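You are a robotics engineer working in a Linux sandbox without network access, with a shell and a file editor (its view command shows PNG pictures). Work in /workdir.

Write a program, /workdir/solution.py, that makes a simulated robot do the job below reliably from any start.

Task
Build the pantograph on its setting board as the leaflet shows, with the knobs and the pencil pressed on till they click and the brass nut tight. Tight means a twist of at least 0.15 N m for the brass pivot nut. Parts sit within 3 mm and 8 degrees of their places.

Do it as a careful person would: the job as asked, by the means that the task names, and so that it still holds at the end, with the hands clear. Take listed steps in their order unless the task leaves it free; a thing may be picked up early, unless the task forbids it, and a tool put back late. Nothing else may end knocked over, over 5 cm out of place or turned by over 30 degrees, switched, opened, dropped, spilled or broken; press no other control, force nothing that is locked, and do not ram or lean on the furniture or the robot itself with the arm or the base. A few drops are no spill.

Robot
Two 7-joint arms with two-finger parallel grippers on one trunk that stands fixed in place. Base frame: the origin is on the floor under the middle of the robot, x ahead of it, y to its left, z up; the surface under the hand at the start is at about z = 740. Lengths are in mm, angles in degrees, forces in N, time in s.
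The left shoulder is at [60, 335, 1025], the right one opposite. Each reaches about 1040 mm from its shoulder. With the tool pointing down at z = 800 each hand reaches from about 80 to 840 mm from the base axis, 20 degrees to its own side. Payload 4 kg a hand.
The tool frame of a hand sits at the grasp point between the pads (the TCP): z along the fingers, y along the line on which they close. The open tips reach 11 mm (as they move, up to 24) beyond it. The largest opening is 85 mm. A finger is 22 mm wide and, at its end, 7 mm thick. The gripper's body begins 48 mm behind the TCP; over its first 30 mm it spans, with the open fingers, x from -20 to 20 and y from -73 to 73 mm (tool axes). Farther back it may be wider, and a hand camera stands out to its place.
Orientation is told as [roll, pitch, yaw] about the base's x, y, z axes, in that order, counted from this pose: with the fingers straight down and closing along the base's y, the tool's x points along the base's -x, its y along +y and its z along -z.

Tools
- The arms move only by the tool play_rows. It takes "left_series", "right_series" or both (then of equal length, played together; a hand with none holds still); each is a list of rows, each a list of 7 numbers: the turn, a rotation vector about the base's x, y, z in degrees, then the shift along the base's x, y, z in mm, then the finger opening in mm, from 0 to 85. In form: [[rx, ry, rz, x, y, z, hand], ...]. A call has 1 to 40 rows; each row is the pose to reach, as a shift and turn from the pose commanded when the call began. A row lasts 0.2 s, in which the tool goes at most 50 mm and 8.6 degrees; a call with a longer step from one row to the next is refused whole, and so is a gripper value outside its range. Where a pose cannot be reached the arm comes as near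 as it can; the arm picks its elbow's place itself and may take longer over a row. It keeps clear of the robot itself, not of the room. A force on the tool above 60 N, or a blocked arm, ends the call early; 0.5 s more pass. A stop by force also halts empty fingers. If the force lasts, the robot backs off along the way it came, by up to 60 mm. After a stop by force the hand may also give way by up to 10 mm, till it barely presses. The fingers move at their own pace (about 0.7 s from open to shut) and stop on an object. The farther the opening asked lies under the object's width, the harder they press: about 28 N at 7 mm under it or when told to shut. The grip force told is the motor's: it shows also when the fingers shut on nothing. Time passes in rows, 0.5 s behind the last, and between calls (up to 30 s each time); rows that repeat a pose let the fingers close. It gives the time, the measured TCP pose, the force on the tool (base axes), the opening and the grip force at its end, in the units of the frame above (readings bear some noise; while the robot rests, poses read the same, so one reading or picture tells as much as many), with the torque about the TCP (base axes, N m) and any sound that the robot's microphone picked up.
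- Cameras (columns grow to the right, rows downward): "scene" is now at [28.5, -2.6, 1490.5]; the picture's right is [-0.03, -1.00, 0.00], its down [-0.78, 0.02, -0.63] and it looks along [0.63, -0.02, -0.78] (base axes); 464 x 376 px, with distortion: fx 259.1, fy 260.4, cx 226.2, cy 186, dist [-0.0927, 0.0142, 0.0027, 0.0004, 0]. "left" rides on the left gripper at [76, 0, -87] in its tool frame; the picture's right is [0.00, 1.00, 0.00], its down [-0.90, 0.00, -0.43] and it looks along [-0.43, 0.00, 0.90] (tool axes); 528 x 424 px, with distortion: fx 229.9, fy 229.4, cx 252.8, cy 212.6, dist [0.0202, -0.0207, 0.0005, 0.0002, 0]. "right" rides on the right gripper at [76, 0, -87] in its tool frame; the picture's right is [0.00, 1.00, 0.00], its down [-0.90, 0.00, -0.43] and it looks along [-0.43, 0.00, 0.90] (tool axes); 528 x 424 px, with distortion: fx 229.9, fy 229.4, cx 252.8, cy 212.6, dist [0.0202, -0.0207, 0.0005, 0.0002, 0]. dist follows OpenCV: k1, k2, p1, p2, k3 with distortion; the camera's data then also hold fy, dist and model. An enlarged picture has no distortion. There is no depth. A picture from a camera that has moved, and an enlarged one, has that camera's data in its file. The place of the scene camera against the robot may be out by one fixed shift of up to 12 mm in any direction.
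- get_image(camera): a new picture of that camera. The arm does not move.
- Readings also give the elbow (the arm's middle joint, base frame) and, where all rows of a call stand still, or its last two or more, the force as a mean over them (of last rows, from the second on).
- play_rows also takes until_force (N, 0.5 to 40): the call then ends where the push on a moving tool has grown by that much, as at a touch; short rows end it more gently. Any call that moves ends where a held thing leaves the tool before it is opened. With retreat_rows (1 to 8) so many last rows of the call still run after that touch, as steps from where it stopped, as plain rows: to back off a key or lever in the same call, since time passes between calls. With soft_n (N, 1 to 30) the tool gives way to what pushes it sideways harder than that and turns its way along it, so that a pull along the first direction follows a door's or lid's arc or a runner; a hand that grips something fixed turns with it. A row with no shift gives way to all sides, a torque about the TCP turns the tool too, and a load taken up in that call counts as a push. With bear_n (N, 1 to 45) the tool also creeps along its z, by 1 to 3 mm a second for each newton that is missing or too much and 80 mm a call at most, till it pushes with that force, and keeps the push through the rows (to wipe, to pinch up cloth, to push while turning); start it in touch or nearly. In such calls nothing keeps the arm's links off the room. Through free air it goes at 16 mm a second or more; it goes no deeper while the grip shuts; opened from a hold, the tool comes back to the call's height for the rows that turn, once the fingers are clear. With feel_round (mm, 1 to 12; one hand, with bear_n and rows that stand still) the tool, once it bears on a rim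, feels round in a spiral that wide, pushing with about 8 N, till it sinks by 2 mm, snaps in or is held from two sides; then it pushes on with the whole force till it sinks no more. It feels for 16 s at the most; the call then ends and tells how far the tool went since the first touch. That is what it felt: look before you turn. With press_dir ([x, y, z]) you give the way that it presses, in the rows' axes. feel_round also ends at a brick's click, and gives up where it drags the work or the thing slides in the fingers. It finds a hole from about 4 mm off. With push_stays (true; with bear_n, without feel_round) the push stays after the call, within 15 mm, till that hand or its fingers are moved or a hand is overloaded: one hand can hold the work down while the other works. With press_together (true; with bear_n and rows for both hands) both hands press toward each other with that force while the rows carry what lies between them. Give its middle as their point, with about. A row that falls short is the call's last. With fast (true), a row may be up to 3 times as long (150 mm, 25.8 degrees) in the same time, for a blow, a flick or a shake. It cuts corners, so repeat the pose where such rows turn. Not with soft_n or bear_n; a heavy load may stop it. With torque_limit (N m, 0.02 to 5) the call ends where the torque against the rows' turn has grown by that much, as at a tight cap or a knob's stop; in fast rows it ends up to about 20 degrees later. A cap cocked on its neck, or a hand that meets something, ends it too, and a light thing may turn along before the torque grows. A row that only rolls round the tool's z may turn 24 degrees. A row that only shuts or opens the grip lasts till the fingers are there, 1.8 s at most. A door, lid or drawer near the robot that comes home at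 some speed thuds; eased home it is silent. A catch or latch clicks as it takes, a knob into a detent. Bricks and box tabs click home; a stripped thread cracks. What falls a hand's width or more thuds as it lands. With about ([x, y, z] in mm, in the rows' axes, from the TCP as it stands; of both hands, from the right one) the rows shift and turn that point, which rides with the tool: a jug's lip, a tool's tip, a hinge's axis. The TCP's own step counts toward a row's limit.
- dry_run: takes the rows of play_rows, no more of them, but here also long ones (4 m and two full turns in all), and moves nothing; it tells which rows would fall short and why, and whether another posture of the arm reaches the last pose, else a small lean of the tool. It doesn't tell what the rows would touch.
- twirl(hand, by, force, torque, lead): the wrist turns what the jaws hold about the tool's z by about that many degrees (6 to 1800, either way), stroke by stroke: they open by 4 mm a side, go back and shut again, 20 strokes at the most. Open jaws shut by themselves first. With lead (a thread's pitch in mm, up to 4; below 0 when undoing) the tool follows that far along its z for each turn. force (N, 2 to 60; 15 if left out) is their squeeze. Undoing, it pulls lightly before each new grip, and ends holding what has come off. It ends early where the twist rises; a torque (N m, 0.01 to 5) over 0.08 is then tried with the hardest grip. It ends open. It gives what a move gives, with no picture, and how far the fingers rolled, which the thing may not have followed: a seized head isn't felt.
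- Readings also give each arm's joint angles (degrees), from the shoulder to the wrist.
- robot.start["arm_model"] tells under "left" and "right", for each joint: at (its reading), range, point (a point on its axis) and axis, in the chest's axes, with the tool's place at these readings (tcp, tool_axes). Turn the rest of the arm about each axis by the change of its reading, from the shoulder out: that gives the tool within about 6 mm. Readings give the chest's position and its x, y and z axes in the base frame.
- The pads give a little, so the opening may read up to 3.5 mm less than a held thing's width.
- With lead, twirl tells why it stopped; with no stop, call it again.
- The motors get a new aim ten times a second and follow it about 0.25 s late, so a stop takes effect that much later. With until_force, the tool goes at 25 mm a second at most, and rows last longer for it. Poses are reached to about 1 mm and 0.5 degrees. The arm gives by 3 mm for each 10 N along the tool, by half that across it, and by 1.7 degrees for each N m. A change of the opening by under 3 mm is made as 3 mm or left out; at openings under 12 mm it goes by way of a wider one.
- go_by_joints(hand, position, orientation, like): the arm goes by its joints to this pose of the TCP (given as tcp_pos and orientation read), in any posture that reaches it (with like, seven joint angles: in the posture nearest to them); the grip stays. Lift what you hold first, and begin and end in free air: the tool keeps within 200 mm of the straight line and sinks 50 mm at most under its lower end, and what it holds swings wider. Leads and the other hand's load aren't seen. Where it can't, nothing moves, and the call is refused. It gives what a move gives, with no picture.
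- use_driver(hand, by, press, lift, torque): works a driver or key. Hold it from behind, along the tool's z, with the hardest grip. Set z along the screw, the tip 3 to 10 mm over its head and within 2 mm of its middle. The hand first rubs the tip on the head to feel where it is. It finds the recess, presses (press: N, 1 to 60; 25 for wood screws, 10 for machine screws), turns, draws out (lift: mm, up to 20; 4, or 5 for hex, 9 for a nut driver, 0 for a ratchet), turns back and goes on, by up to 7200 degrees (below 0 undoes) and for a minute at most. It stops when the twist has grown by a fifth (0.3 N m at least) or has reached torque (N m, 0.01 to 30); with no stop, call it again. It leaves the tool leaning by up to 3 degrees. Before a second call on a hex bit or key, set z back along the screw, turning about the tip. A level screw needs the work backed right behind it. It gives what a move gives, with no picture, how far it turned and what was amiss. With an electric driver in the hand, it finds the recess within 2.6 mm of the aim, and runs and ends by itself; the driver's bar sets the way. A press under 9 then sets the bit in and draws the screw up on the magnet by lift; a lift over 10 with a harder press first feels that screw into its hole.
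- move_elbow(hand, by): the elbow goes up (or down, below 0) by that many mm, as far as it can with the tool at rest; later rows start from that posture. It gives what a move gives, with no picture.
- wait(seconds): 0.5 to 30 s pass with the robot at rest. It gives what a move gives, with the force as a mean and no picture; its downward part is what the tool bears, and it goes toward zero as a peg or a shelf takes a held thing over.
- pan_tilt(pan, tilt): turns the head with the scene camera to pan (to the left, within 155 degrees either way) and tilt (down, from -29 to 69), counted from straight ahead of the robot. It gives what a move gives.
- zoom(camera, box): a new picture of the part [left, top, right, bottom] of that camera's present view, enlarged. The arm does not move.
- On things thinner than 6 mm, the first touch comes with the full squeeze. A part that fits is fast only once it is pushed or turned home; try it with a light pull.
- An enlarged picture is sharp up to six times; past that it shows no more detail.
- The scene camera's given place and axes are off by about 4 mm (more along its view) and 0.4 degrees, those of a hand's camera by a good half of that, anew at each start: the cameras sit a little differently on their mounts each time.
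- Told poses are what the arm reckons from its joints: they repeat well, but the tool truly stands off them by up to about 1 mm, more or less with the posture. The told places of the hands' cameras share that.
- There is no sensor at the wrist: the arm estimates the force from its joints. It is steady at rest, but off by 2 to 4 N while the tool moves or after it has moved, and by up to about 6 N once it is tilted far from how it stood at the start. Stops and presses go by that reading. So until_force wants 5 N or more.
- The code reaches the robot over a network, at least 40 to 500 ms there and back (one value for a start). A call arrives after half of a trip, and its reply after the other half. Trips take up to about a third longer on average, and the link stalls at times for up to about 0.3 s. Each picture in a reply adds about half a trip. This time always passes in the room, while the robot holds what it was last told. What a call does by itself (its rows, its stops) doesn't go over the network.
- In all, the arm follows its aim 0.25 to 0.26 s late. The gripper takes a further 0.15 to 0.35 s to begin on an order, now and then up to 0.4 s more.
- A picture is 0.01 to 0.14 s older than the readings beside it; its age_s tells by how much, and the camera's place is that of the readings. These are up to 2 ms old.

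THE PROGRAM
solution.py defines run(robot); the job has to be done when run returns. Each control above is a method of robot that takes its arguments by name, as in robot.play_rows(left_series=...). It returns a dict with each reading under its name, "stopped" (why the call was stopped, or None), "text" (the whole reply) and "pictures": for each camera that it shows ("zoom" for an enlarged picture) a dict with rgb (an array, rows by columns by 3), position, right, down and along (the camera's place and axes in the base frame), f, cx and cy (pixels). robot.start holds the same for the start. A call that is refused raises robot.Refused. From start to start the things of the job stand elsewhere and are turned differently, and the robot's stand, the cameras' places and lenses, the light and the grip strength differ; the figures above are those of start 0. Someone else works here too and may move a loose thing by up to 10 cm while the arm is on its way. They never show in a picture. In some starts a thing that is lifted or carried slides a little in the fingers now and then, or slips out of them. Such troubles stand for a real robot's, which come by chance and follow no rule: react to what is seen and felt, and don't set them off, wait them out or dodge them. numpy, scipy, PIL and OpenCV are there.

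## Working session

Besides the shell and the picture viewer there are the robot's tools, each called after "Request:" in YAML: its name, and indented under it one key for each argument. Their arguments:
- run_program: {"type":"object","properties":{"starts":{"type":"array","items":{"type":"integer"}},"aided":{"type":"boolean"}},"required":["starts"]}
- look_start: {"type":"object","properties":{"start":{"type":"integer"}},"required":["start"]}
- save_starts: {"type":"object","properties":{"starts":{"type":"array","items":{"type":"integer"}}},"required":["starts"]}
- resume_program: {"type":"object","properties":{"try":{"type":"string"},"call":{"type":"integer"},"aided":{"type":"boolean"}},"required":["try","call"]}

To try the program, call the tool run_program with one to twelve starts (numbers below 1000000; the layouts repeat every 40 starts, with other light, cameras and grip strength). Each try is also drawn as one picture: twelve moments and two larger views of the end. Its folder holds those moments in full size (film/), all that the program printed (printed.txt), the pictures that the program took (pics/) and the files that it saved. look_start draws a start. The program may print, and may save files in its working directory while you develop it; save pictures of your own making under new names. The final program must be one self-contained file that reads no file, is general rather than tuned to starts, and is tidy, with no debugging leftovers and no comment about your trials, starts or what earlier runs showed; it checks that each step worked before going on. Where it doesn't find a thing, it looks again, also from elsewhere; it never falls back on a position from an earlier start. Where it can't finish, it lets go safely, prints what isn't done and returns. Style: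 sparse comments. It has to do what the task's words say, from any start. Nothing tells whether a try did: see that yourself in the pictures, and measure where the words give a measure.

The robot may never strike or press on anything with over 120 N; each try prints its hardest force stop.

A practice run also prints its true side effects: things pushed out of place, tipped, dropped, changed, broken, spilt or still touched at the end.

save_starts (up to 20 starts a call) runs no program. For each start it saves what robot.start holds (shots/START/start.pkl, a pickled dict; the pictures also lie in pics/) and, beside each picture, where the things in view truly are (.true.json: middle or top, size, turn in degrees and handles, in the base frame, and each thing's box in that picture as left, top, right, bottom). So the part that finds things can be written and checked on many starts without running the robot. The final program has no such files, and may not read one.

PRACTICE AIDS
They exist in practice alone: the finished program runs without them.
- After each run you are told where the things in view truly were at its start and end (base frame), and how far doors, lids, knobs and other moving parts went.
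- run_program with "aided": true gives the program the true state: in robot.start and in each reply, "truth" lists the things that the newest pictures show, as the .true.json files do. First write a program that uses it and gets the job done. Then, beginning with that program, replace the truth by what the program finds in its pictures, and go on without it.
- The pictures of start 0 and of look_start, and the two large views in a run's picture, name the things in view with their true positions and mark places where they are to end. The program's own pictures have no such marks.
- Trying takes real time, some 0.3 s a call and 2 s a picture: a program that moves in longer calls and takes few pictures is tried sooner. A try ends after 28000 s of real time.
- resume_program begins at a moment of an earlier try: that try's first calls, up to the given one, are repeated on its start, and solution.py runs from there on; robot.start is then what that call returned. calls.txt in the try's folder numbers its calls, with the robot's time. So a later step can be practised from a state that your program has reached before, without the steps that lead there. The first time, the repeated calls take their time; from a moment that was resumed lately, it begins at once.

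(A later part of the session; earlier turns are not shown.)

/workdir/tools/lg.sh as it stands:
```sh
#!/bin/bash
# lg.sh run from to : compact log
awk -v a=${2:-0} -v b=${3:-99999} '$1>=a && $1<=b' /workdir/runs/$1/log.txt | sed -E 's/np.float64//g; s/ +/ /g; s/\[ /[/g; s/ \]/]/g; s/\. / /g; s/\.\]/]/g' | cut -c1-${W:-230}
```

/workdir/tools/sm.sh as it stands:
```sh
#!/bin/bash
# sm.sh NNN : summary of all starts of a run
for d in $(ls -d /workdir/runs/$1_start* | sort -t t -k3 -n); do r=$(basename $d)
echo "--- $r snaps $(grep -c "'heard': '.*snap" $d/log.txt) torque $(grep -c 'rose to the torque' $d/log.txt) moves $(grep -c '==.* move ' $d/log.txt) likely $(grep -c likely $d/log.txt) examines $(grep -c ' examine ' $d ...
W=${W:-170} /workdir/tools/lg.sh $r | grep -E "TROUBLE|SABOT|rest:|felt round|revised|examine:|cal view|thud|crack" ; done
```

View /workdir/runs/026_start82/film.png

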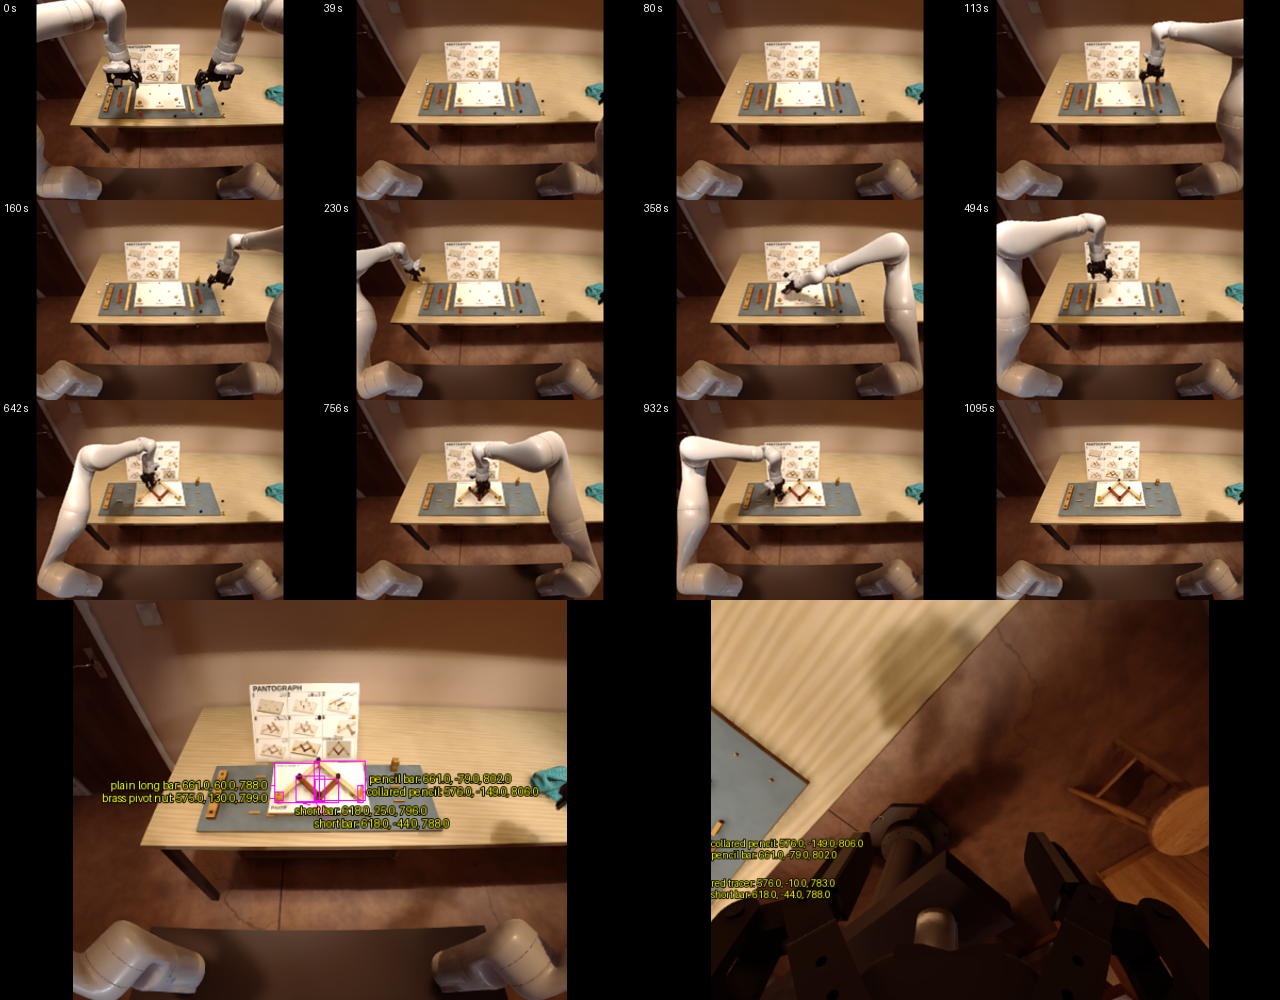

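Request:
run_program:
  starts: [92,93,94,95,96,97,98,99,100,101,102,103]

```text
start 92: the program ran to its end; ended at 773 s after 355 calls; force stops 0; side effects: none; picture: runs/027_start92/film.png
truly, at the start (base frame, mm): white glide middle [418.0, 94.0, 776.0], turned -123.0 degrees; white glide middle [431.0, 200.0, 776.0], turned -109.0 degrees; red tracer middle [699.0, 360.0, 751.0], turned 0.0 degrees; white glide middle [605.0, 321.0, 764.0], turned -118.0 degrees; plain long bar middle [570.0, 115.0, 764.0], turned -180.0 degrees; short bar middle [570.0, 180.0, 764.0], turned 180.0 degrees; pencil bar middle [570.0, -335.0, 770.0], turned -180.0 degrees; short bar middle [570.0, -400.0, 764.0], turned 180.0 degrees; pivot knob middle [699.0, -496.0, 759.0], turned -139.0 degrees; pivot knob middle [438.0, -271.0, 759.0], turned 83.0 degrees; pivot knob middle [404.0, -307.0, 747.0], turned 47.0 degrees; pivot knob middle [404.0, -438.0, 747.0], turned 142.0 degrees; brass pivot nut middle [418.0, -207.0, 759.0], turned -105.0 degrees; collared pencil middle [695.0, -410.0, 801.0], turned -90.0 degrees; pantograph parts board middle [570.0, -110.0, 774.0], turned -90.0 degrees; setting board middle [595.0, -110.0, 776.0], turned -90.0 degrees
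truly, at the end (base frame, mm): white glide middle [696.0, -109.0, 783.0], turned -153.0 degrees; white glide middle [610.0, -39.0, 783.0], turned -124.0 degrees; red tracer middle [526.0, -110.0, 783.0], turned -2.0 degrees; white glide middle [611.0, -179.0, 783.0], turned -119.0 degrees; plain long bar middle [611.0, -39.0, 788.0], turned 141.0 degrees; short bar middle [568.0, -74.0, 796.0], turned -141.0 degrees; pencil bar middle [611.0, -180.0, 802.0], turned -141.0 degrees; short bar middle [568.0, -144.0, 788.0], turned 140.0 degrees; pivot knob middle [526.0, -110.0, 807.0], turned -79.0 degrees; pivot knob middle [696.0, -109.0, 807.0], turned 99.0 degrees; pivot knob middle [611.0, -179.0, 807.0], turned 77.0 degrees; pivot knob middle [610.0, -39.0, 807.0], turned -112.0 degrees; brass pivot nut middle [525.0, 30.0, 799.0], turned -126.0 degrees; collared pencil middle [526.0, -250.0, 806.0], turned -75.0 degrees

start 93: the program ran to its end; ended at 962 s after 416 calls; force stops 0; side effects: none; picture: runs/027_start93/film.png
truly, at the start (base frame, mm): white glide middle [503.0, 390.0, 776.0], turned 61.0 degrees; white glide middle [496.0, 140.0, 776.0], turned -126.0 degrees; red tracer middle [604.0, 423.0, 764.0], turned 64.0 degrees; white glide middle [690.0, 403.0, 776.0], turned -15.0 degrees; plain long bar middle [620.0, 215.0, 764.0], turned -180.0 degrees; short bar middle [620.0, 280.0, 764.0], turned -180.0 degrees; pencil bar middle [620.0, -235.0, 770.0], turned -180.0 degrees; short bar middle [620.0, -300.0, 764.0], turned -180.0 degrees; pivot knob middle [491.0, -382.0, 759.0], turned -116.0 degrees; pivot knob middle [453.0, -350.0, 747.0], turned -137.0 degrees; pivot knob middle [747.0, -441.0,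 749.0], turned 178.0 degrees; pivot knob middle [451.0, -423.0, 749.0], turned 103.0 degrees; brass pivot nut middle [453.0, -131.0, 750.0], turned -173.0 degrees; collared pencil middle [745.0, -310.0, 801.0], turned -90.0 degrees; pantograph parts board middle [620.0, -10.0, 774.0], turned -90.0 degrees; setting board middle [645.0, -10.0, 776.0], turned -90.0 degrees
truly, at the end (base frame, mm): white glide middle [661.0, 60.0, 783.0], turned 76.0 degrees; white glide middle [746.0, -9.0, 783.0], turned -157.0 degrees; red tracer middle [576.0, -10.0, 783.0], turned 17.0 degrees; white glide middle [661.0, -79.0, 783.0], turned -60.0 degrees; plain long bar middle [660.0, 60.0, 788.0], turned 141.0 degrees; short bar middle [618.0, 26.0, 796.0], turned -141.0 degrees; pencil bar middle [661.0, -79.0, 802.0], turned -140.0 degrees; short bar middle [618.0, -44.0, 788.0], turned 141.0 degrees; pivot knob middle [576.0, -10.0, 807.0], turned -16.0 degrees; brass pivot nut middle [575.0, 130.0, 799.0], turned 158.0 degrees; collared pencil middle [577.0, -150.0, 806.0], turned -74.0 degrees

start 94: the program ran to its end; ended at 1013 s after 426 calls; force stops 0; side effects: none; picture: runs/027_start94/film.png
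truly, at the start (base frame, mm): white glide middle [733.0, 358.0, 764.0], turned 69.0 degrees; white glide middle [692.0, 311.0, 776.0], turned 127.0 degrees; red tracer middle [432.0, 80.0, 776.0], turned -56.0 degrees; white glide middle [447.0, 240.0, 776.0], turned 122.0 degrees; plain long bar middle [570.0, 165.0, 764.0], turned -180.0 degrees; short bar middle [570.0, 230.0, 764.0], turned -180.0 degrees; pencil bar middle [570.0, -285.0, 770.0], turned -180.0 degrees; short bar middle [570.0, -350.0, 764.0], turned -180.0 degrees; pivot knob middle [558.0, -441.0, 759.0], turned -113.0 degrees; pivot knob middle [692.0, -473.0, 759.0], turned 78.0 degrees; pivot knob middle [518.0, -431.0, 759.0], turned 130.0 degrees; pivot knob middle [435.0, -406.0, 759.0], turned -69.0 degrees; brass pivot nut middle [450.0, -329.0, 759.0], turned 120.0 degrees; collared pencil middle [695.0, -360.0, 801.0], turned -90.0 degrees; pantograph parts board middle [570.0, -60.0, 774.0], turned -90.0 degrees; setting board middle [595.0, -60.0, 776.0], turned -90.0 degrees
truly, at the end (base frame, mm): white glide middle [611.0, -129.0, 783.0], turned 12.0 degrees; white glide middle [696.0, -59.0, 783.0], turned 112.0 degrees; red tracer middle [526.0, -59.0, 783.0], turned -20.0 degrees; white glide middle [611.0, 11.0, 783.0], turned 93.0 degrees; plain long bar middle [611.0, 11.0, 788.0], turned 140.0 degrees; short bar middle [569.0, -93.0, 788.0], turned 141.0 degrees; pencil bar middle [611.0, -129.0, 802.0], turned -140.0 degrees; short bar middle [569.0, -23.0, 796.0], turned -141.0 degrees; pivot knob middle [696.0, -59.0, 807.0], turned -72.0 degrees; pivot knob middle [526.0, -59.0, 807.0], turned -26.0 degrees; pivot knob middle [611.0, -129.0, 807.0], turned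 -113.0 degrees; pivot knob middle [611.0, 11.0, 807.0], turned -25.0 degrees; brass pivot nut middle [526.0, 81.0, 799.0], turned 125.0 degrees; collared pencil middle [527.0, -199.0, 806.0], turned -59.0 degrees

start 95: the program ran to its end; ended at 882 s after 406 calls; force stops 0; side effects: none; picture: runs/027_start95/film.png
truly, at the start (base frame, mm): white glide middle [704.0, 381.0, 776.0], turned -179.0 degrees; white glide middle [408.0, 308.0, 753.0], turned -114.0 degrees; red tracer middle [610.0, 456.0, 751.0], turned 168.0 degrees; white glide middle [644.0, 460.0, 751.0], turned 0.0 degrees; plain long bar middle [570.0, 215.0, 764.0], turned -180.0 degrees; short bar middle [570.0, 280.0, 764.0], turned -180.0 degrees; pencil bar middle [570.0, -235.0, 770.0], turned -180.0 degrees; short bar middle [570.0, -300.0, 764.0], turned -180.0 degrees; pivot knob middle [509.0, -427.0, 759.0], turned -177.0 degrees; pivot knob middle [676.0, -404.0, 759.0], turned -151.0 degrees; pivot knob middle [389.0, -389.0, 747.0], turned 121.0 degrees; pivot knob middle [465.0, -322.0, 759.0], turned 57.0 degrees; brass pivot nut middle [515.0, -384.0, 759.0], turned -153.0 degrees; collared pencil middle [695.0, -310.0, 801.0], turned -90.0 degrees; setting board middle [595.0, -10.0, 776.0], turned -90.0 degrees; pantograph parts board middle [570.0, -10.0, 774.0], turned -90.0 degrees
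truly, at the end (base frame, mm): white glide middle [611.0, -79.0, 783.0], turned 130.0 degrees; red tracer middle [526.0, -9.0, 783.0], turned 138.0 degrees; white glide middle [611.0, 61.0, 783.0], turned -103.0 degrees; plain long bar middle [611.0, 61.0, 788.0], turned 141.0 degrees; short bar middle [569.0, -44.0, 788.0], turned 140.0 degrees; pencil bar middle [611.0, -79.0, 802.0], turned -140.0 degrees; short bar middle [569.0, 27.0, 796.0], turned -141.0 degrees; pivot knob middle [611.0, -79.0, 807.0], turned -161.0 degrees; pivot knob middle [696.0, -9.0, 807.0], turned -151.0 degrees; pivot knob middle [526.0, -9.0, 807.0], turned 161.0 degrees; pivot knob middle [611.0, 61.0, 807.0], turned 87.0 degrees; brass pivot nut middle [526.0, 131.0, 799.0], turned -59.0 degrees; collared pencil middle [526.0, -149.0, 806.0], turned -75.0 degrees

start 96: the program ran to its end; ended at 808 s after 371 calls; force stops 0; side effects: none; picture: runs/027_start96/film.png
truly, at the start (base frame, mm): white glide middle [619.0, 469.0, 753.0], turned -17.0 degrees; white glide middle [510.0, 467.0, 764.0], turned -92.0 degrees; red tracer middle [732.0, 470.0, 764.0], turned 124.0 degrees; white glide middle [417.0, 361.0, 776.0], turned 30.0 degrees; plain long bar middle [570.0, 265.0, 764.0], turned -180.0 degrees; short bar middle [570.0, 330.0, 764.0], turned 180.0 degrees; pencil bar middle [570.0, -185.0, 770.0], turned -180.0 degrees; short bar middle [570.0, -250.0, 764.0], turned 180.0 degrees; pivot knob middle [548.0, -394.0, 747.0], turned -32.0 degrees; pivot knob middle [404.0, -71.0, 747.0], turned -34.0 degrees; pivot knob middle [601.0, -379.0, 759.0], turned 38.0 degrees; pivot knob middle [668.0, -390.0, 747.0], turned 88.0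 degrees; brass pivot nut middle [444.0, -2.0, 759.0], turned -170.0 degrees; collared pencil middle [695.0, -260.0, 801.0], turned -90.0 degrees; setting board middle [595.0, 40.0, 776.0], turned -90.0 degrees; pantograph parts board middle [570.0, 40.0, 774.0], turned -90.0 degrees
truly, at the end (base frame, mm): white glide middle [610.0, -30.0, 783.0], turned 101.0 degrees; white glide middle [610.0, 110.0, 783.0], turned -138.0 degrees; red tracer middle [526.0, 40.0, 783.0], turned 78.0 degrees; white glide middle [695.0, 40.0, 783.0], turned -120.0 degrees; plain long bar middle [611.0, 110.0, 788.0], turned 141.0 degrees; short bar middle [569.0, 5.0, 788.0], turned 140.0 degrees; pencil bar middle [611.0, -30.0, 802.0], turned -140.0 degrees; short bar middle [568.0, 75.0, 796.0], turned -141.0 degrees; pivot knob middle [610.0, 110.0, 807.0], turned -65.0 degrees; pivot knob middle [695.0, 40.0, 807.0], turned 22.0 degrees; pivot knob middle [526.0, 40.0, 807.0], turned 43.0 degrees; brass pivot nut middle [525.0, 180.0, 799.0], turned 165.0 degrees; collared pencil middle [526.0, -100.0, 806.0], turned -74.0 degrees

start 97: the program ran to its end; ended at 1092 s after 473 calls; force stops 0; side effects: none; picture: runs/027_start97/film.png
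truly, at the start (base frame, mm): white glide middle [452.0, 253.0, 764.0], turned 160.0 degrees; white glide middle [518.0, 298.0, 776.0], turned 116.0 degrees; red tracer middle [660.0, 401.0, 776.0], turned 135.0 degrees; white glide middle [786.0, 420.0, 764.0], turned 40.0 degrees; plain long bar middle [620.0, 215.0, 764.0], turned -180.0 degrees; short bar middle [620.0, 280.0, 764.0], turned -180.0 degrees; pencil bar middle [620.0, -235.0, 770.0], turned -180.0 degrees; short bar middle [620.0, -300.0, 764.0], turned -180.0 degrees; pivot knob middle [475.0, -89.0, 759.0], turned 149.0 degrees; pivot knob middle [420.0, -337.0, 747.0], turned 110.0 degrees; pivot knob middle [448.0, -401.0, 749.0], turned 90.0 degrees; pivot knob middle [657.0, -381.0, 759.0], turned 21.0 degrees; brass pivot nut middle [789.0, -421.0, 747.0], turned 23.0 degrees; collared pencil middle [745.0, -310.0, 801.0], turned -90.0 degrees; pantograph parts board middle [620.0, -10.0, 774.0], turned -90.0 degrees; setting board middle [645.0, -10.0, 776.0], turned -90.0 degrees
truly, at the end (base frame, mm): white glide middle [661.0, -79.0, 783.0], turned -154.0 degrees; white glide middle [661.0, 61.0, 783.0], turned 101.0 degrees; red tracer middle [576.0, -9.0, 783.0], turned 83.0 degrees; plain long bar middle [661.0, 60.0, 788.0], turned 141.0 degrees; short bar middle [619.0, 26.0, 796.0], turned -141.0 degrees; pencil bar middle [661.0, -79.0, 802.0], turned -141.0 degrees; short bar middle [619.0, -44.0, 788.0], turned 140.0 degrees; pivot knob middle [661.0, 61.0, 807.0], turned 180.0 degrees; pivot knob middle [576.0, -9.0, 807.0], turned 165.0 degrees; pivot knob middle [746.0, -9.0, 807.0], turned 10.0 degrees; brass pivot nut middle [576.0, 130.0, 799.0], turned 45.0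 degrees; collared pencil middle [576.0, -149.0, 806.0], turned -91.0 degrees

start 98: the program ran to its end; ended at 831 s after 411 calls; force stops 0; side effects: none; picture: runs/027_start98/film.png
truly, at the start (base frame, mm): white glide middle [407.0, 30.0, 753.0], turned -152.0 degrees; white glide middle [519.0, 373.0, 764.0], turned -77.0 degrees; red tracer middle [420.0, 154.0, 776.0], turned 10.0 degrees; white glide middle [468.0, 231.0, 776.0], turned 113.0 degrees; plain long bar middle [570.0, 165.0, 764.0], turned -180.0 degrees; short bar middle [570.0, 230.0, 764.0], turned 180.0 degrees; pencil bar middle [570.0, -285.0, 770.0], turned -180.0 degrees; short bar middle [570.0, -350.0, 764.0], turned 180.0 degrees; pivot knob middle [468.0, -357.0, 759.0], turned -54.0 degrees; pivot knob middle [556.0, -439.0, 759.0], turned -7.0 degrees; pivot knob middle [587.0, -490.0, 749.0], turned -3.0 degrees; pivot knob middle [598.0, -449.0, 759.0], turned 12.0 degrees; brass pivot nut middle [467.0, -471.0, 759.0], turned 8.0 degrees; collared pencil middle [695.0, -360.0, 801.0], turned -90.0 degrees; setting board middle [595.0, -60.0, 776.0], turned -90.0 degrees; pantograph parts board middle [570.0, -60.0, 774.0], turned -90.0 degrees
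truly, at the end (base frame, mm): white glide middle [610.0, -130.0, 783.0], turned 116.0 degrees; white glide middle [695.0, -59.0, 783.0], turned -47.0 degrees; red tracer middle [526.0, -59.0, 783.0], turned -21.0 degrees; white glide middle [611.0, 11.0, 783.0], turned 78.0 degrees; plain long bar middle [611.0, 11.0, 788.0], turned 140.0 degrees; short bar middle [569.0, -94.0, 788.0], turned 140.0 degrees; pencil bar middle [611.0, -129.0, 802.0], turned -140.0 degrees; short bar middle [569.0, -24.0, 796.0], turned -141.0 degrees; pivot knob middle [610.0, -130.0, 807.0], turned -53.0 degrees; pivot knob middle [611.0, 11.0, 807.0], turned 48.0 degrees; pivot knob middle [526.0, -59.0, 807.0], turned 135.0 degrees; pivot knob middle [695.0, -59.0, 807.0], turned 40.0 degrees; brass pivot nut middle [525.0, 80.0, 799.0], turned 73.0 degrees; collared pencil middle [526.0, -200.0, 806.0], turned -60.0 degrees

start 99: the program ran to its end; ended at 977 s after 489 calls; force stops 0; side effects: none; picture: runs/027_start99/film.png
truly, at the start (base frame, mm): white glide middle [697.0, 369.0, 764.0], turned 90.0 degrees; white glide middle [784.0, 314.0, 751.0], turned -90.0 degrees; red tracer middle [517.0, 382.0, 751.0], turned -1.0 degrees; white glide middle [458.0, 255.0, 776.0], turned 77.0 degrees; plain long bar middle [570.0, 165.0, 764.0], turned -180.0 degrees; short bar middle [570.0, 230.0, 764.0], turned -180.0 degrees; pencil bar middle [570.0, -285.0, 770.0], turned -180.0 degrees; short bar middle [570.0, -350.0, 764.0], turned -180.0 degrees; pivot knob middle [405.0, -440.0, 749.0], turned 75.0 degrees; pivot knob middle [478.0, -327.0, 759.0], turned 170.0 degrees; pivot knob middle [468.0, -537.0, 749.0], turned -9.0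 degrees; pivot knob middle [423.0, -246.0, 759.0], turned -143.0 degrees; brass pivot nut middle [404.0, -401.0, 749.0], turned 10.0 degrees; collared pencil middle [695.0, -360.0, 801.0], turned -90.0 degrees; pantograph parts board middle [570.0, -60.0, 774.0], turned -90.0 degrees; setting board middle [595.0, -60.0, 776.0], turned -90.0 degrees
truly, at the end (base frame, mm): white glide middle [611.0, -129.0, 783.0], turned -87.0 degrees; red tracer middle [526.0, -59.0, 783.0], turned -56.0 degrees; white glide middle [611.0, 11.0, 783.0], turned 46.0 degrees; plain long bar middle [611.0, 11.0, 788.0], turned 141.0 degrees; short bar middle [569.0, -93.0, 788.0], turned 140.0 degrees; pencil bar middle [612.0, -129.0, 802.0], turned -140.0 degrees; short bar middle [569.0, -24.0, 796.0], turned -141.0 degrees; pivot knob middle [696.0, -59.0, 807.0], turned 154.0 degrees; pivot knob middle [526.0, -59.0, 807.0], turned 78.0 degrees; pivot knob middle [611.0, 11.0, 807.0], turned -113.0 degrees; brass pivot nut middle [525.0, 81.0, 799.0], turned 56.0 degrees; collared pencil middle [527.0, -199.0, 806.0], turned -60.0 degrees

start 100: the program ran to its end; ended at 804 s after 393 calls; force stops 0; side effects: none; picture: runs/027_start100/film.png
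truly, at the start (base frame, mm): white glide middle [456.0, 399.0, 776.0], turned 31.0 degrees; white glide middle [420.0, 258.0, 776.0], turned -90.0 degrees; red tracer middle [426.0, 137.0, 776.0], turned 163.0 degrees; white glide middle [439.0, 345.0, 776.0], turned 122.0 degrees; plain long bar middle [570.0, 215.0, 764.0], turned -180.0 degrees; short bar middle [570.0, 280.0, 764.0], turned -180.0 degrees; pencil bar middle [570.0, -235.0, 770.0], turned -180.0 degrees; short bar middle [570.0, -300.0, 764.0], turned -180.0 degrees; pivot knob middle [450.0, -291.0, 759.0], turned 162.0 degrees; pivot knob middle [665.0, -440.0, 747.0], turned -21.0 degrees; pivot knob middle [402.0, -432.0, 747.0], turned -26.0 degrees; brass pivot nut middle [450.0, -368.0, 759.0], turned 83.0 degrees; collared pencil middle [695.0, -310.0, 801.0], turned -90.0 degrees; pantograph parts board middle [570.0, -10.0, 774.0], turned -90.0 degrees; setting board middle [595.0, -10.0, 776.0], turned -90.0 degrees
truly, at the end (base frame, mm): white glide middle [696.0, -9.0, 783.0], turned 61.0 degrees; white glide middle [611.0, -79.0, 783.0], turned 130.0 degrees; red tracer middle [526.0, -9.0, 783.0], turned 148.0 degrees; white glide middle [610.0, 61.0, 783.0], turned 91.0 degrees; plain long bar middle [611.0, 61.0, 788.0], turned 141.0 degrees; short bar middle [568.0, -44.0, 788.0], turned 141.0 degrees; pencil bar middle [611.0, -79.0, 802.0], turned -140.0 degrees; short bar middle [568.0, 26.0, 796.0], turned -141.0 degrees; pivot knob middle [696.0, -9.0, 807.0], turned -72.0 degrees; pivot knob middle [610.0, 61.0, 807.0], turned -168.0 degrees; pivot knob middle [526.0, -9.0, 807.0], turned 114.0 degrees; pivot knob middle [611.0, -79.0, 807.0], turned -10.0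 degrees; brass pivot nut middle [525.0, 130.0, 799.0], turned 107.0 degrees; collared pencil middle [527.0, -149.0, 806.0], turned -72.0 degrees

start 101: the program ran to its end; ended at 9751 s after 3424 calls; force stops 0; side effects: none; picture: runs/027_start101/film.png
truly, at the start (base frame, mm): white glide middle [606.0, 505.0, 776.0], turned 49.0 degrees; white glide middle [477.0, 353.0, 776.0], turned -69.0 degrees; red tracer middle [484.0, 556.0, 751.0], turned 171.0 degrees; white glide middle [766.0, 568.0, 751.0], turned -180.0 degrees; plain long bar middle [620.0, 315.0, 764.0], turned -180.0 degrees; short bar middle [620.0, 380.0, 764.0], turned -180.0 degrees; pencil bar middle [620.0, -135.0, 770.0], turned -180.0 degrees; short bar middle [620.0, -200.0, 764.0], turned -180.0 degrees; pivot knob middle [723.0, -275.0, 759.0], turned -16.0 degrees; pivot knob middle [469.0, -92.0, 759.0], turned 132.0 degrees; pivot knob middle [606.0, -286.0, 759.0], turned 71.0 degrees; pivot knob middle [762.0, -328.0, 759.0], turned 96.0 degrees; brass pivot nut middle [493.0, -252.0, 759.0], turned -147.0 degrees; collared pencil middle [745.0, -210.0, 801.0], turned -90.0 degrees; pantograph parts board middle [620.0, 90.0, 774.0], turned -90.0 degrees; setting board middle [645.0, 90.0, 776.0], turned -90.0 degrees
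truly, at the end (base frame, mm): white glide middle [731.0, 148.0, 796.0], turned 52.0 degrees; white glide middle [633.0, 199.0, 796.0], turned -92.0 degrees; red tracer middle [553.0, 124.0, 796.0], turned -106.0 degrees; white glide middle [650.0, 73.0, 796.0], turned -125.0 degrees; plain long bar middle [634.0, 200.0, 801.0], turned 152.0 degrees; short bar middle [602.0, 98.0, 801.0], turned 152.0 degrees; pencil bar middle [650.0, 73.0, 815.0], turned -137.0 degrees; short bar middle [593.0, 161.0, 809.0], turned -136.0 degrees; pivot knob middle [703.0, -249.0, 759.0], turned -14.0 degrees; pivot knob middle [760.0, 94.0, 749.0], turned -95.0 degrees; pivot knob middle [633.0, 199.0, 820.0], turned -177.0 degrees; pivot knob middle [650.0, 73.0, 820.0], turned 131.0 degrees; brass pivot nut middle [473.0, -234.0, 759.0], turned -145.0 degrees; collared pencil middle [722.0, -184.0, 801.0], turned -87.0 degrees
Stopped: the pencil bar could not be brought to its place.
Not done: the pencil bar; the knob on the apex pin; the knob on the left pin; the knob on the right pin; the knob on the tracer pin; the brass nut; the pencil.

start 102: the program ran to its end; ended at 934 s after 440 calls; force stops 0; side effects: none; picture: runs/027_start102/film.png
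truly, at the start (base frame, mm): white glide middle [696.0, 467.0, 751.0], turned 178.0 degrees; white glide middle [670.0, 404.0, 776.0], turned 94.0 degrees; red tracer middle [481.0, 303.0, 763.0], turned -174.0 degrees; white glide middle [406.0, 379.0, 764.0], turned -164.0 degrees; plain long bar middle [570.0, 215.0, 764.0], turned -180.0 degrees; short bar middle [570.0, 280.0, 764.0], turned -180.0 degrees; pencil bar middle [570.0, -235.0, 770.0], turned -180.0 degrees; short bar middle [570.0, -300.0, 764.0], turned -180.0 degrees; pivot knob middle [663.0, -419.0, 759.0], turned -156.0 degrees; pivot knob middle [480.0, -444.0, 749.0], turned 6.0 degrees; pivot knob middle [433.0, -335.0, 759.0], turned -138.0 degrees; pivot knob middle [738.0, -419.0, 747.0], turned -95.0 degrees; brass pivot nut middle [401.0, -237.0, 753.0], turned -86.0 degrees; collared pencil middle [695.0, -310.0, 801.0], turned -90.0 degrees; setting board middle [595.0, -10.0, 776.0], turned -90.0 degrees; pantograph parts board middle [570.0, -10.0, 774.0], turned -90.0 degrees
truly, at the end (base frame, mm): white glide middle [611.0, -79.0, 783.0], turned 85.0 degrees; red tracer middle [526.0, -9.0, 783.0], turned -139.0 degrees; white glide middle [611.0, 61.0, 783.0], turned 102.0 degrees; plain long bar middle [611.0, 61.0, 788.0], turned 140.0 degrees; short bar middle [568.0, -44.0, 788.0], turned 140.0 degrees; pencil bar middle [611.0, -79.0, 802.0], turned -141.0 degrees; short bar middle [569.0, 26.0, 796.0], turned -141.0 degrees; pivot knob middle [611.0, 61.0, 807.0], turned -115.0 degrees; pivot knob middle [526.0, -9.0, 807.0], turned -168.0 degrees; pivot knob middle [611.0, -79.0, 807.0], turned -120.0 degrees; pivot knob middle [695.0, -9.0, 807.0], turned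 -62.0 degrees; brass pivot nut middle [525.0, 130.0, 799.0], turned -54.0 degrees; collared pencil middle [526.0, -149.0, 806.0], turned -73.0 degrees

start 103: the program ran to its end; ended at 963 s after 481 calls; force stops 0; side effects: none; picture: runs/027_start103/film.png
truly, at the start (base frame, mm): white glide middle [471.0, 163.0, 776.0], turned 123.0 degrees; white glide middle [476.0, 39.0, 776.0], turned -136.0 degrees; red tracer middle [751.0, 277.0, 776.0], turned 177.0 degrees; white glide middle [514.0, 318.0, 764.0], turned -69.0 degrees; plain long bar middle [620.0, 115.0, 764.0], turned -180.0 degrees; short bar middle [620.0, 180.0, 764.0], turned -180.0 degrees; pencil bar middle [620.0, -335.0, 770.0], turned -180.0 degrees; short bar middle [620.0, -400.0, 764.0], turned -180.0 degrees; pivot knob middle [818.0, -492.0, 747.0], turned -71.0 degrees; pivot knob middle [419.0, -503.0, 747.0], turned -97.0 degrees; pivot knob middle [424.0, -329.0, 747.0], turned -121.0 degrees; pivot knob middle [653.0, -491.0, 759.0], turned 86.0 degrees; brass pivot nut middle [450.0, -247.0, 753.0], turned -84.0 degrees; collared pencil middle [745.0, -410.0, 801.0], turned -90.0 degrees; pantograph parts board middle [620.0, -110.0, 774.0], turned -90.0 degrees; setting board middle [645.0, -110.0, 776.0], turned -90.0 degrees
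truly, at the end (base frame, mm): white glide middle [660.0, -39.0, 783.0], turned 92.0 degrees; white glide middle [745.0, -109.0, 783.0], turned 178.0 degrees; red tracer middle [575.0, -109.0, 783.0], turned 147.0 degrees; white glide middle [660.0, -179.0, 783.0], turned 127.0 degrees; plain long bar middle [660.0, -39.0, 788.0], turned 141.0 degrees; short bar middle [618.0, -74.0, 796.0], turned 39.0 degrees; pencil bar middle [661.0, -179.0, 802.0], turned -141.0 degrees; short bar middle [618.0, -144.0, 788.0], turned 141.0 degrees; pivot knob middle [660.0, -179.0, 807.0], turned 164.0 degrees; pivot knob middle [660.0, -39.0, 807.0], turned -48.0 degrees; pivot knob middle [575.0, -109.0, 807.0], turned 0.0 degrees; pivot knob middle [745.0, -109.0, 807.0], turned 116.0 degrees; brass pivot nut middle [574.0, 31.0, 799.0], turned -161.0 degrees; collared pencil middle [576.0, -248.0, 806.0], turned -45.0 degrees
```

```bash
cd /workdir && tools/sm.sh 027 | grep -v "^ *[0-9]\{4\}\.[0-9] " | cut -c1-200
```

```text
--- 027_start92 snaps 5 torque 2 moves 0 likely 14 examines 15 
--- 027_start93 snaps 5 torque 2 moves 3 likely 13 examines 18 
--- 027_start94 snaps 5 torque 2 moves 2 likely 15 examines 21 
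 524.4 #268 > play_rows stopped in row 7 (right hand): the held thing left the tool {'heard': 'thud'}
 529.1 #271 TROUBLE the right arm was stopped: stopped in row 7 (right hand): the held thing left the tool; the commanded pose is now the measured one
 732.4 #380 felt round [-0.71 -0.8 4.82] [1.6 0.4 -1] [0.35 -0.92 -0.44]
--- 027_start95 snaps 5 torque 2 moves 3 likely 13 examines 18 
--- 027_start96 snaps 5 torque 2 moves 1 likely 13 examines 16 
--- 027_start97 snaps 5 torque 2 moves 5 likely 15 examines 24 
 440.8 #222 TROUBLE the knob has moved
--- 027_start98 snaps 5 torque 2 moves 2 likely 14 examines 19 
 445.8 #280 TROUBLE the fingers did not get the knob
--- 027_start99 snaps 5 torque 2 moves 7 likely 16 examines 25 
--- 027_start100 snaps 5 torque 2 moves 0 likely 14 examines 18 
 229.4 #134 TROUBLE the left arm was stopped: stopped in row 5 (left hand): the held thing left the tool; the commanded pose is now the measured one
 497.1 #319 TROUBLE the brass nut has moved
--- 027_start101 snaps 3 torque 0 moves 1 likely 516 examines 551 Stopped: the pencil bar could not be brought to its place. Not done: the pencil bar; the knob on the apex pin; the knob on the left pi
 261.5 #128 felt round [-0.17 0.3 -0.79] [-1.3 -1.6 0.1] [-0.19 -0.52 0.06]
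 571.6 #305 TROUBLE the knob has moved
 620.8 #335 revised [0 15 150] [50 120 7] 0.0
 631.9 #340 TROUBLE the left arm fell short
 672.9 #362 TROUBLE the knob has moved
--- 027_start102 snaps 5 torque 2 moves 4 likely 13 examines 20 
 201.8 #104 TROUBLE the left arm was stopped: stopped in row 5 (left hand): the held thing left the tool; the commanded pose is now the measured one
--- 027_start103 snaps 5 torque 2 moves 7 likely 14 examines 22 
 706.3 #439 felt round [-1.42 0.78 5.74] [-3.4 0.01 2.7] [-0.48 -0.76 -0.28]
```

View /workdir/runs/027_start101/film.png

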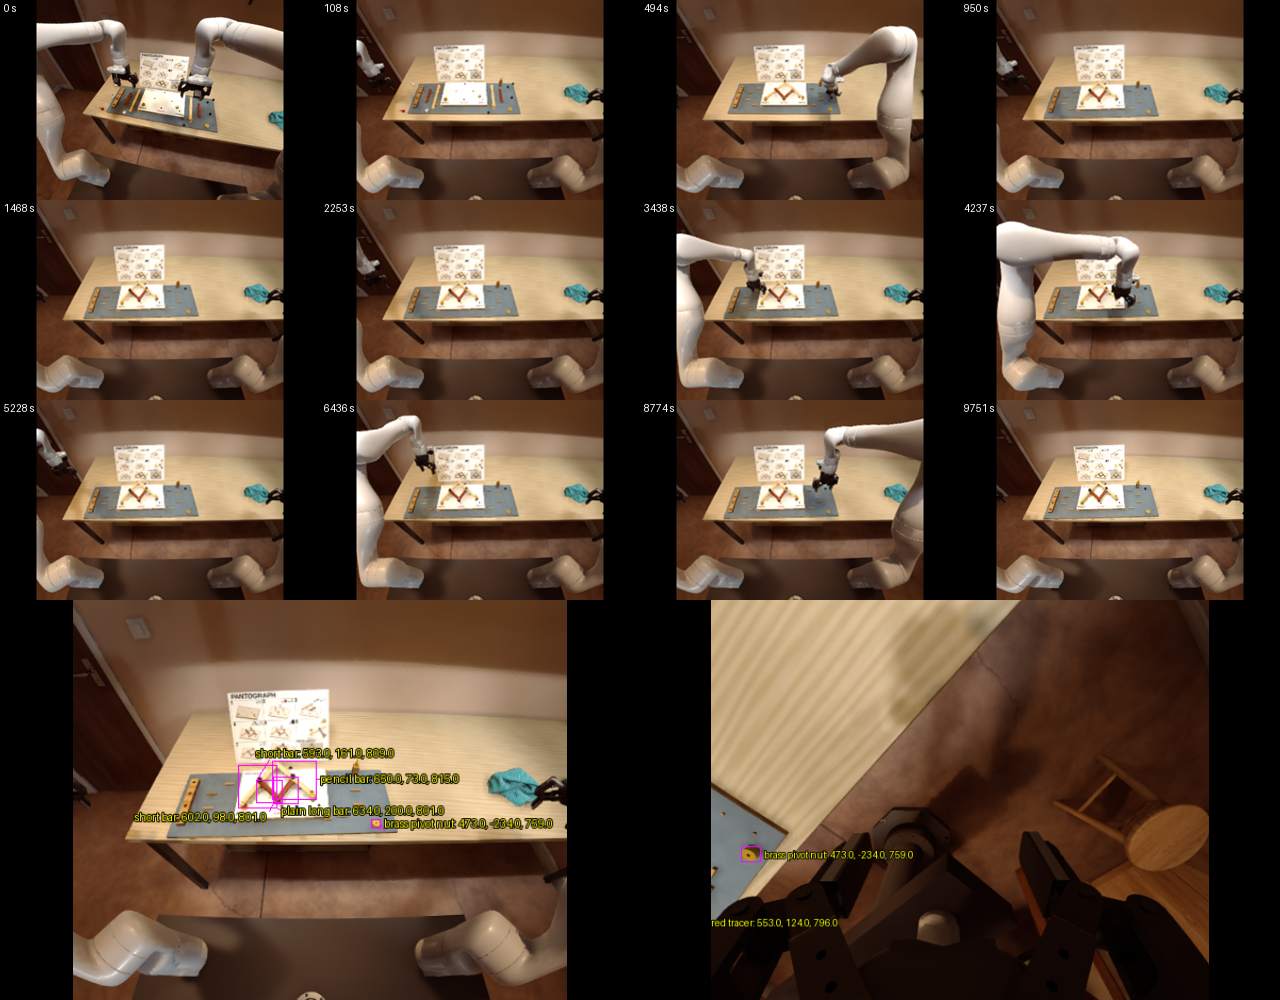

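```bash
cd /workdir && W=210 tools/lg.sh 027_start101 440 760 | head -130
```

```text
 443.0 #232 felt [1 -0.31 0] [-2.3 -0.59 3.8] [-0.41 0.03 0.34]
 446.9 #236 glance [0.03 -0.06 1.58] [0.71 -0.09 -0.07] score 0.74
 446.9 #236 == the knob on the apex pin mount left price 7.88 part [-176.01 -182.07 -12.81] 0.0 pick [0 15 105] place [0 15 165] to [99.7 0 35] 0.0 w 18.0 [31 31] [0.47 -1.74 23.19]
 457.8 #239 glance [0.13 -0.17 0] [0 0 0] score 0.72
 462.3 #242 closed 18.1 22.9 [-0.15 -0.35 0.15] [-0.9 -1 -1.4]
 466.9 #244 in hand [0.05 -0.38 0.91] -0.03 score 0.77 0.77 width 18.1
 466.9 #244 mark [0.07 0.32 0] 0.69
 471.6 #247 felt [0.41 0.16 0.52] [-4.1 -1.11 4.1] [0.05 -0.19 -0.12]
 475.3 #251 glance [-0.66 0.07 0.13] [0.34 -0.66 0] score 0.77
 481.7 #255 > play_rows stopped in row 5 (left hand): touch 
 484.1 #256 > play_rows {'heard': 'snap'}
 484.1 #256 pressed 15 [0 20 150] [1.02 -0.11 0.68] [-6.2 1.58 14.6]
 485.5 #257 == the knob on the left pin mount right price 9.66 part [-39.49 -376.23 -12.48] 0.0 pick [0 30 135] place [0 30 -120] to [14.85 70 35] 0.0 w 18.0 [31 31] [-3.2 3.2 22.83]
 493.7 #260 glance [-0.24 0.2 0] [0 0 0] score 0.7
 498.4 #263 closed 18.1 22.7 [-0.35 -0.31 0.06] [-1.3 -1.1 0]
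 503.1 #265 in hand [-0.6 0.78 0.3] -2.89 score 0.82 0.44 width 18.1
 503.1 #265 mark [0.67 -0.19 0] 0.82
 507.8 #268 felt [0.18 0.16 1.59] [-1 0.4 2] [0.05 -0.13 0.02]
 511.5 #272 glance [-0.22 -0.18 0.14] [-2.17 0.65 0.12] score 0.76
 511.5 #272 reset [11.2 65.9 -59.5 62.4 55.7 44.4 -3.6]
 527.0 #278 > play_rows stopped in row 5 (right hand): touch 
 529.5 #279 > play_rows {'heard': 'snap'}
 529.5 #279 pressed 15 [0 20 -135] [1.49 0.73 0.66] [-2.41 -2.69 14.3]
 530.9 #280 == the knob on the right pin mount right price 7.8 part [116.33 -418.42 -13.24] 0.0 pick [0 15 -165] place [0 15 -135] to [14.85 -70 35] 0.0 w 18.0 [31 31] [1.74 0.47 23.19]
 536.5 #283 glance [0.11 -0.11 0] [0 0 0] score 0.75
 541.2 #286 closed 17.6 23.3 [-0.35 0.55 -0.15] [-1.5 -1.3 -1.8]
 545.7 #288 in hand [0.24 0.48 -0.71] 0.69 score 0.74 0.74 width 17.6
 545.7 #288 mark [0.51 -0.54 0] 0.72
 550.3 #291 felt [0.42 0.12 1.93] [-0.5 0.2 3] [0.21 -0.35 0.25]
 554.0 #295 glance [-0.01 -0.24 -0.51] [-0.22 -0.83 -0] score 0.85
 560.2 #299 > play_rows stopped in row 5 (right hand): touch 
 562.6 #300 > play_rows {'heard': 'snap'}
 562.6 #300 pressed 15 [0 10 -135] [1.1 1.04 0.17] [-6 -2.19 14.3]
 564.3 #301 == the knob on the tracer pin mount right price 7.5 part [77.6 -365.29 -13.06] 0.0 pick [0 0 120] place [0 0 -135] to [-70 0 35] 0.0 w 18.0 [31 31] [0 0 20.4]
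 568.8 #303 glance [0.98 -1.41 0] [0 0 0] score 0.32
 568.8 #303 FAILED the knob has moved
 571.6 #305 TROUBLE the knob has moved
 577.2 #309 examine knob [77.6 -365.29 -13.06] -> [80.87 -369.52 -12.65] tilt 0.0 score 0.84
 583.6 #313 inspect the knob on the left pin [1.69 -0.64 0] 0.19
 597.3 #319 examine knob [14.85 70 35] -> [16.93 65.57 35.38] tilt 0.0 score 0.78
 597.3 #319 inspect the knob on the right pin [0.91 0.05 0] 0.2
 602.6 #323 examine knob [14.85 -70 35] -> [18.17 -74.84 35.78] tilt 0.0 score 0.8
 602.6 #323 inspect the knob on the apex pin [0.27 -1.53 0] 0.13
 607.9 #327 examine knob [99.7 0 35] -> [102.5 -3.84 35.36] tilt 0.0 score 0.78
 607.9 #327 == the knob on the apex pin mount left price 9.09 part [102.5 -3.84 35.36] 0.0 pick [0 15 150] place [0 15 165] to [99.7 0 35] 0.0 w 18.0 [31 31] [1.56 -0.9 23.19]
 611.1 #329 glance [-0.41 0.69 0] [0 0 0] score 0.78
 616.0 #332 closed 18.1 23.3 [0.19 -0.31 0.79] [-1.1 -1 0.8]
 618.4 #333 FAILED the left arm fell short
 619.8 #334 recover [90.54 -5.01 91.43] 17.6
 620.8 #335 revised [0 15 150] [50 120 7] 0.0
 623.0 #336 > play_rows {'heard': 'pop'}
 623.0 #336 recover: the left arm fell short
 631.9 #340 TROUBLE the left arm fell short
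 636.3 #344 examine knob [102.09 -3.25 34.26] -> [99.05 -16.75 35.16] tilt 95.15 score 0.4
 636.3 #344 wider knob [102.09 -3.25 34.26] -> [99.03 -16.71 35.01] tilt 95.13 score 0.4
 643.7 #348 examine knob [99.7 0 35] -> [98.66 -16.05 35.08] tilt 94.29 score 0.43
 643.7 #348 wider knob [99.7 0 35] -> [98.65 -16 34.98] tilt 94.3 score 0.43
 653.6 #353 likely knob 0.92 [42 -334] 0
 660.5 #357 examine knob [53.52 -338.21 -12.5] -> [57.43 -339.92 -13.03] tilt 0.0 score 0.83
 660.5 #357 == the knob on the apex pin mount left price 8.98 part [18.17 -74.84 35.78] 0.0 pick [0 15 135] place [0 15 150] to [99.7 0 35] 0.0 w 18.0 [31 31] [-1.46 1.46 22.16]
 670.1 #360 glance [-1.47 -0.1 0] [0 0 0] score 0.09
 670.1 #360 FAILED the knob has moved
 672.9 #362 TROUBLE the knob has moved
 677.0 #366 examine knob [18.17 -74.84 35.78] -> [10.26 -61.41 29.47] tilt 105.53 score 0.29
 677.0 #366 wider knob [18.17 -74.84 35.78] -> [-14.19 -68.12 40.23] tilt 74.28 score 0.27
 685.0 #370 examine knob [99.7 0 35] -> [98.65 -16.65 35.99] tilt 94.03 score 0.42
 685.0 #370 wider knob [99.7 0 35] -> [98.63 -16.44 35.28] tilt 93.74 score 0.36
 693.1 #374 likely knob 0.75 [28 122] 0
 700.5 #378 examine knob [21.24 119.74 7.5] -> [5.8 101.46 16.81] tilt 76.71 score 0.34
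 700.5 #378 wider knob [21.24 119.74 7.5] -> [-10.23 87.11 33.21] tilt 87.18 score 0.36
 700.5 #378 likely knob 0.55 [52 -12] 0
 708.3 #382 examine knob [44.98 -12.86 7.5] -> [38.32 -3.78 9.16] tilt 97.89 score 0.31
 708.3 #382 wider knob [44.98 -12.86 7.5] -> [24.62 -20.15 9.58] tilt 93.33 score 0.24
 716.5 #386 likely knob 0.75 [28 122] 0
 723.9 #390 examine knob [21.24 119.74 7.5] -> [-12.69 110.27 30.36] tilt 8.48 score 0.33
 723.9 #390 wider knob [21.24 119.74 7.5] -> [-12.69 110.27 30.36] tilt 8.49 score 0.33
 723.9 #390 likely knob 0.56 [52 -12] 0
 731.9 #394 examine knob [44.98 -12.86 7.5] -> [31.17 -14.56 8.48] tilt 76.9 score 0.23
 731.9 #394 wider knob [44.98 -12.86 7.5] -> [31.14 -14.57 8.42] tilt 76.85 score 0.22
 740.1 #398 likely knob 0.88 [-2 150] 0
 745.2 #402 examine knob [-3.53 142.8 7.5] -> [-21.33 125.19 11.25] tilt 56.4 score 0.34
 745.2 #402 wider knob [-3.53 142.8 7.5] -> [-20.2 124.34 15] tilt 17.51 score 0.31
 745.2 #402 likely knob 0.6 [20 2] 0
 753.7 #406 examine knob [17.91 -1.41 7.5] -> [8.11 0.95 13.5] tilt 152.75 score 0.32
 753.7 #406 wider knob [17.91 -1.41 7.5] -> [7.93 0.86 13.36] tilt 154.48 score 0.25
 753.7 #406 likely knob 0.6 [2 -38] 0
```

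```bash
cd /workdir && sed -n 296,306p runs/027_start101/calls.txt | cut -c1-400; ls runs/027_start101/film | head -20; ls runs/027_start101/pics | head -5; ls runs/027_start101/pics | wc -l; du -sh runs/027_start101; df -h . | tail -1; cat exp/v1.py; W=210 tools/lg.sh 027_start101 0 200 | grep -E "leaflet|cal|pencil"
```

```text
296 555.6 s play_rows
297 557.2 s play_rows
298 558.4 s play_rows
299 560.2 s play_rows
300 562.6 s play_rows
301 564.3 s play_rows
302 568.8 s play_rows
303 569.1 s zoom
304 570.2 s play_rows
305 571.6 s play_rows
306 574.8 s play_rows
00_0s.png
01_108s.png
02_494s.png
03_950s.png
04_1468s.png
05_2253s.png
06_3438s.png
07_4237s.png
08_5228s.png
09_6436s.png
10_8774s.png
11_9751s.png
000_left.json
000_left.png
000_right.json
000_right.png
000_scene.json
3136
1.4G	runs/027_start101
/dev/vda        252G   15G   67G  19% /
exec(open('/workdir/exp/lib.py').read())
ims=[]
for d in load(sys.argv[1]):
    if float(sys.argv[2])<=d['time']<=float(sys.argv[3]):
        for v in d['views'][:int(sys.argv[4]) if len(sys.argv)>4 else 9]:
            im=cv2.resize(np.clip(255*(v['rgb']/255.)**0.7,0,255).astype(np.uint8),(400,320)); cv2.putText(im,f"{d['tag']} {d['time']:.0f}",(3,14),0,0.5,(255,255,0),1); ims.append(im)
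tile(ims[:16],4,'/workdir/view/a.png')
 37.9 #17 cal right 22 [2.21 0.7 -2.38 0.02 0.02 0.26 4.42 10.46 -0.06 -0.13] [646.6 90.53 772.06] 0.1
 64.2 #29 cal left 21 [-0.53 -2.15 -2.6 -0.04 -0.1 0.25 5.76 11.68 -0.03 0.16] [645.21 89.34 772.03] 0.14
 64.2 #29 cal scene 5 [2.6 0.32 2.66 -0.23 0.47 0.08 0 -0 -0 0] [645.21 89.34 772.03] 0.02
 64.2 #29 leaflet [172.45 43.54] 3.14 0.97
 79.3 #35 examine pencil [100 -300 29.3] -> [99.75 -300.33 29.59] tilt 0.0 score 0.61
 148.2 #69 likely pencil bar 0.99 [-32 -224] 0
 166.5 #74 examine pencil bar [-23.41 -225.92 -10.5] -> [-24.98 -224.94 -8.43] tilt 0.0 score 0.6
 166.5 #74 wider pencil bar [-23.41 -225.92 -10.5] -> [-24.98 -224.94 -8.43] tilt 0.0 score 0.6
```

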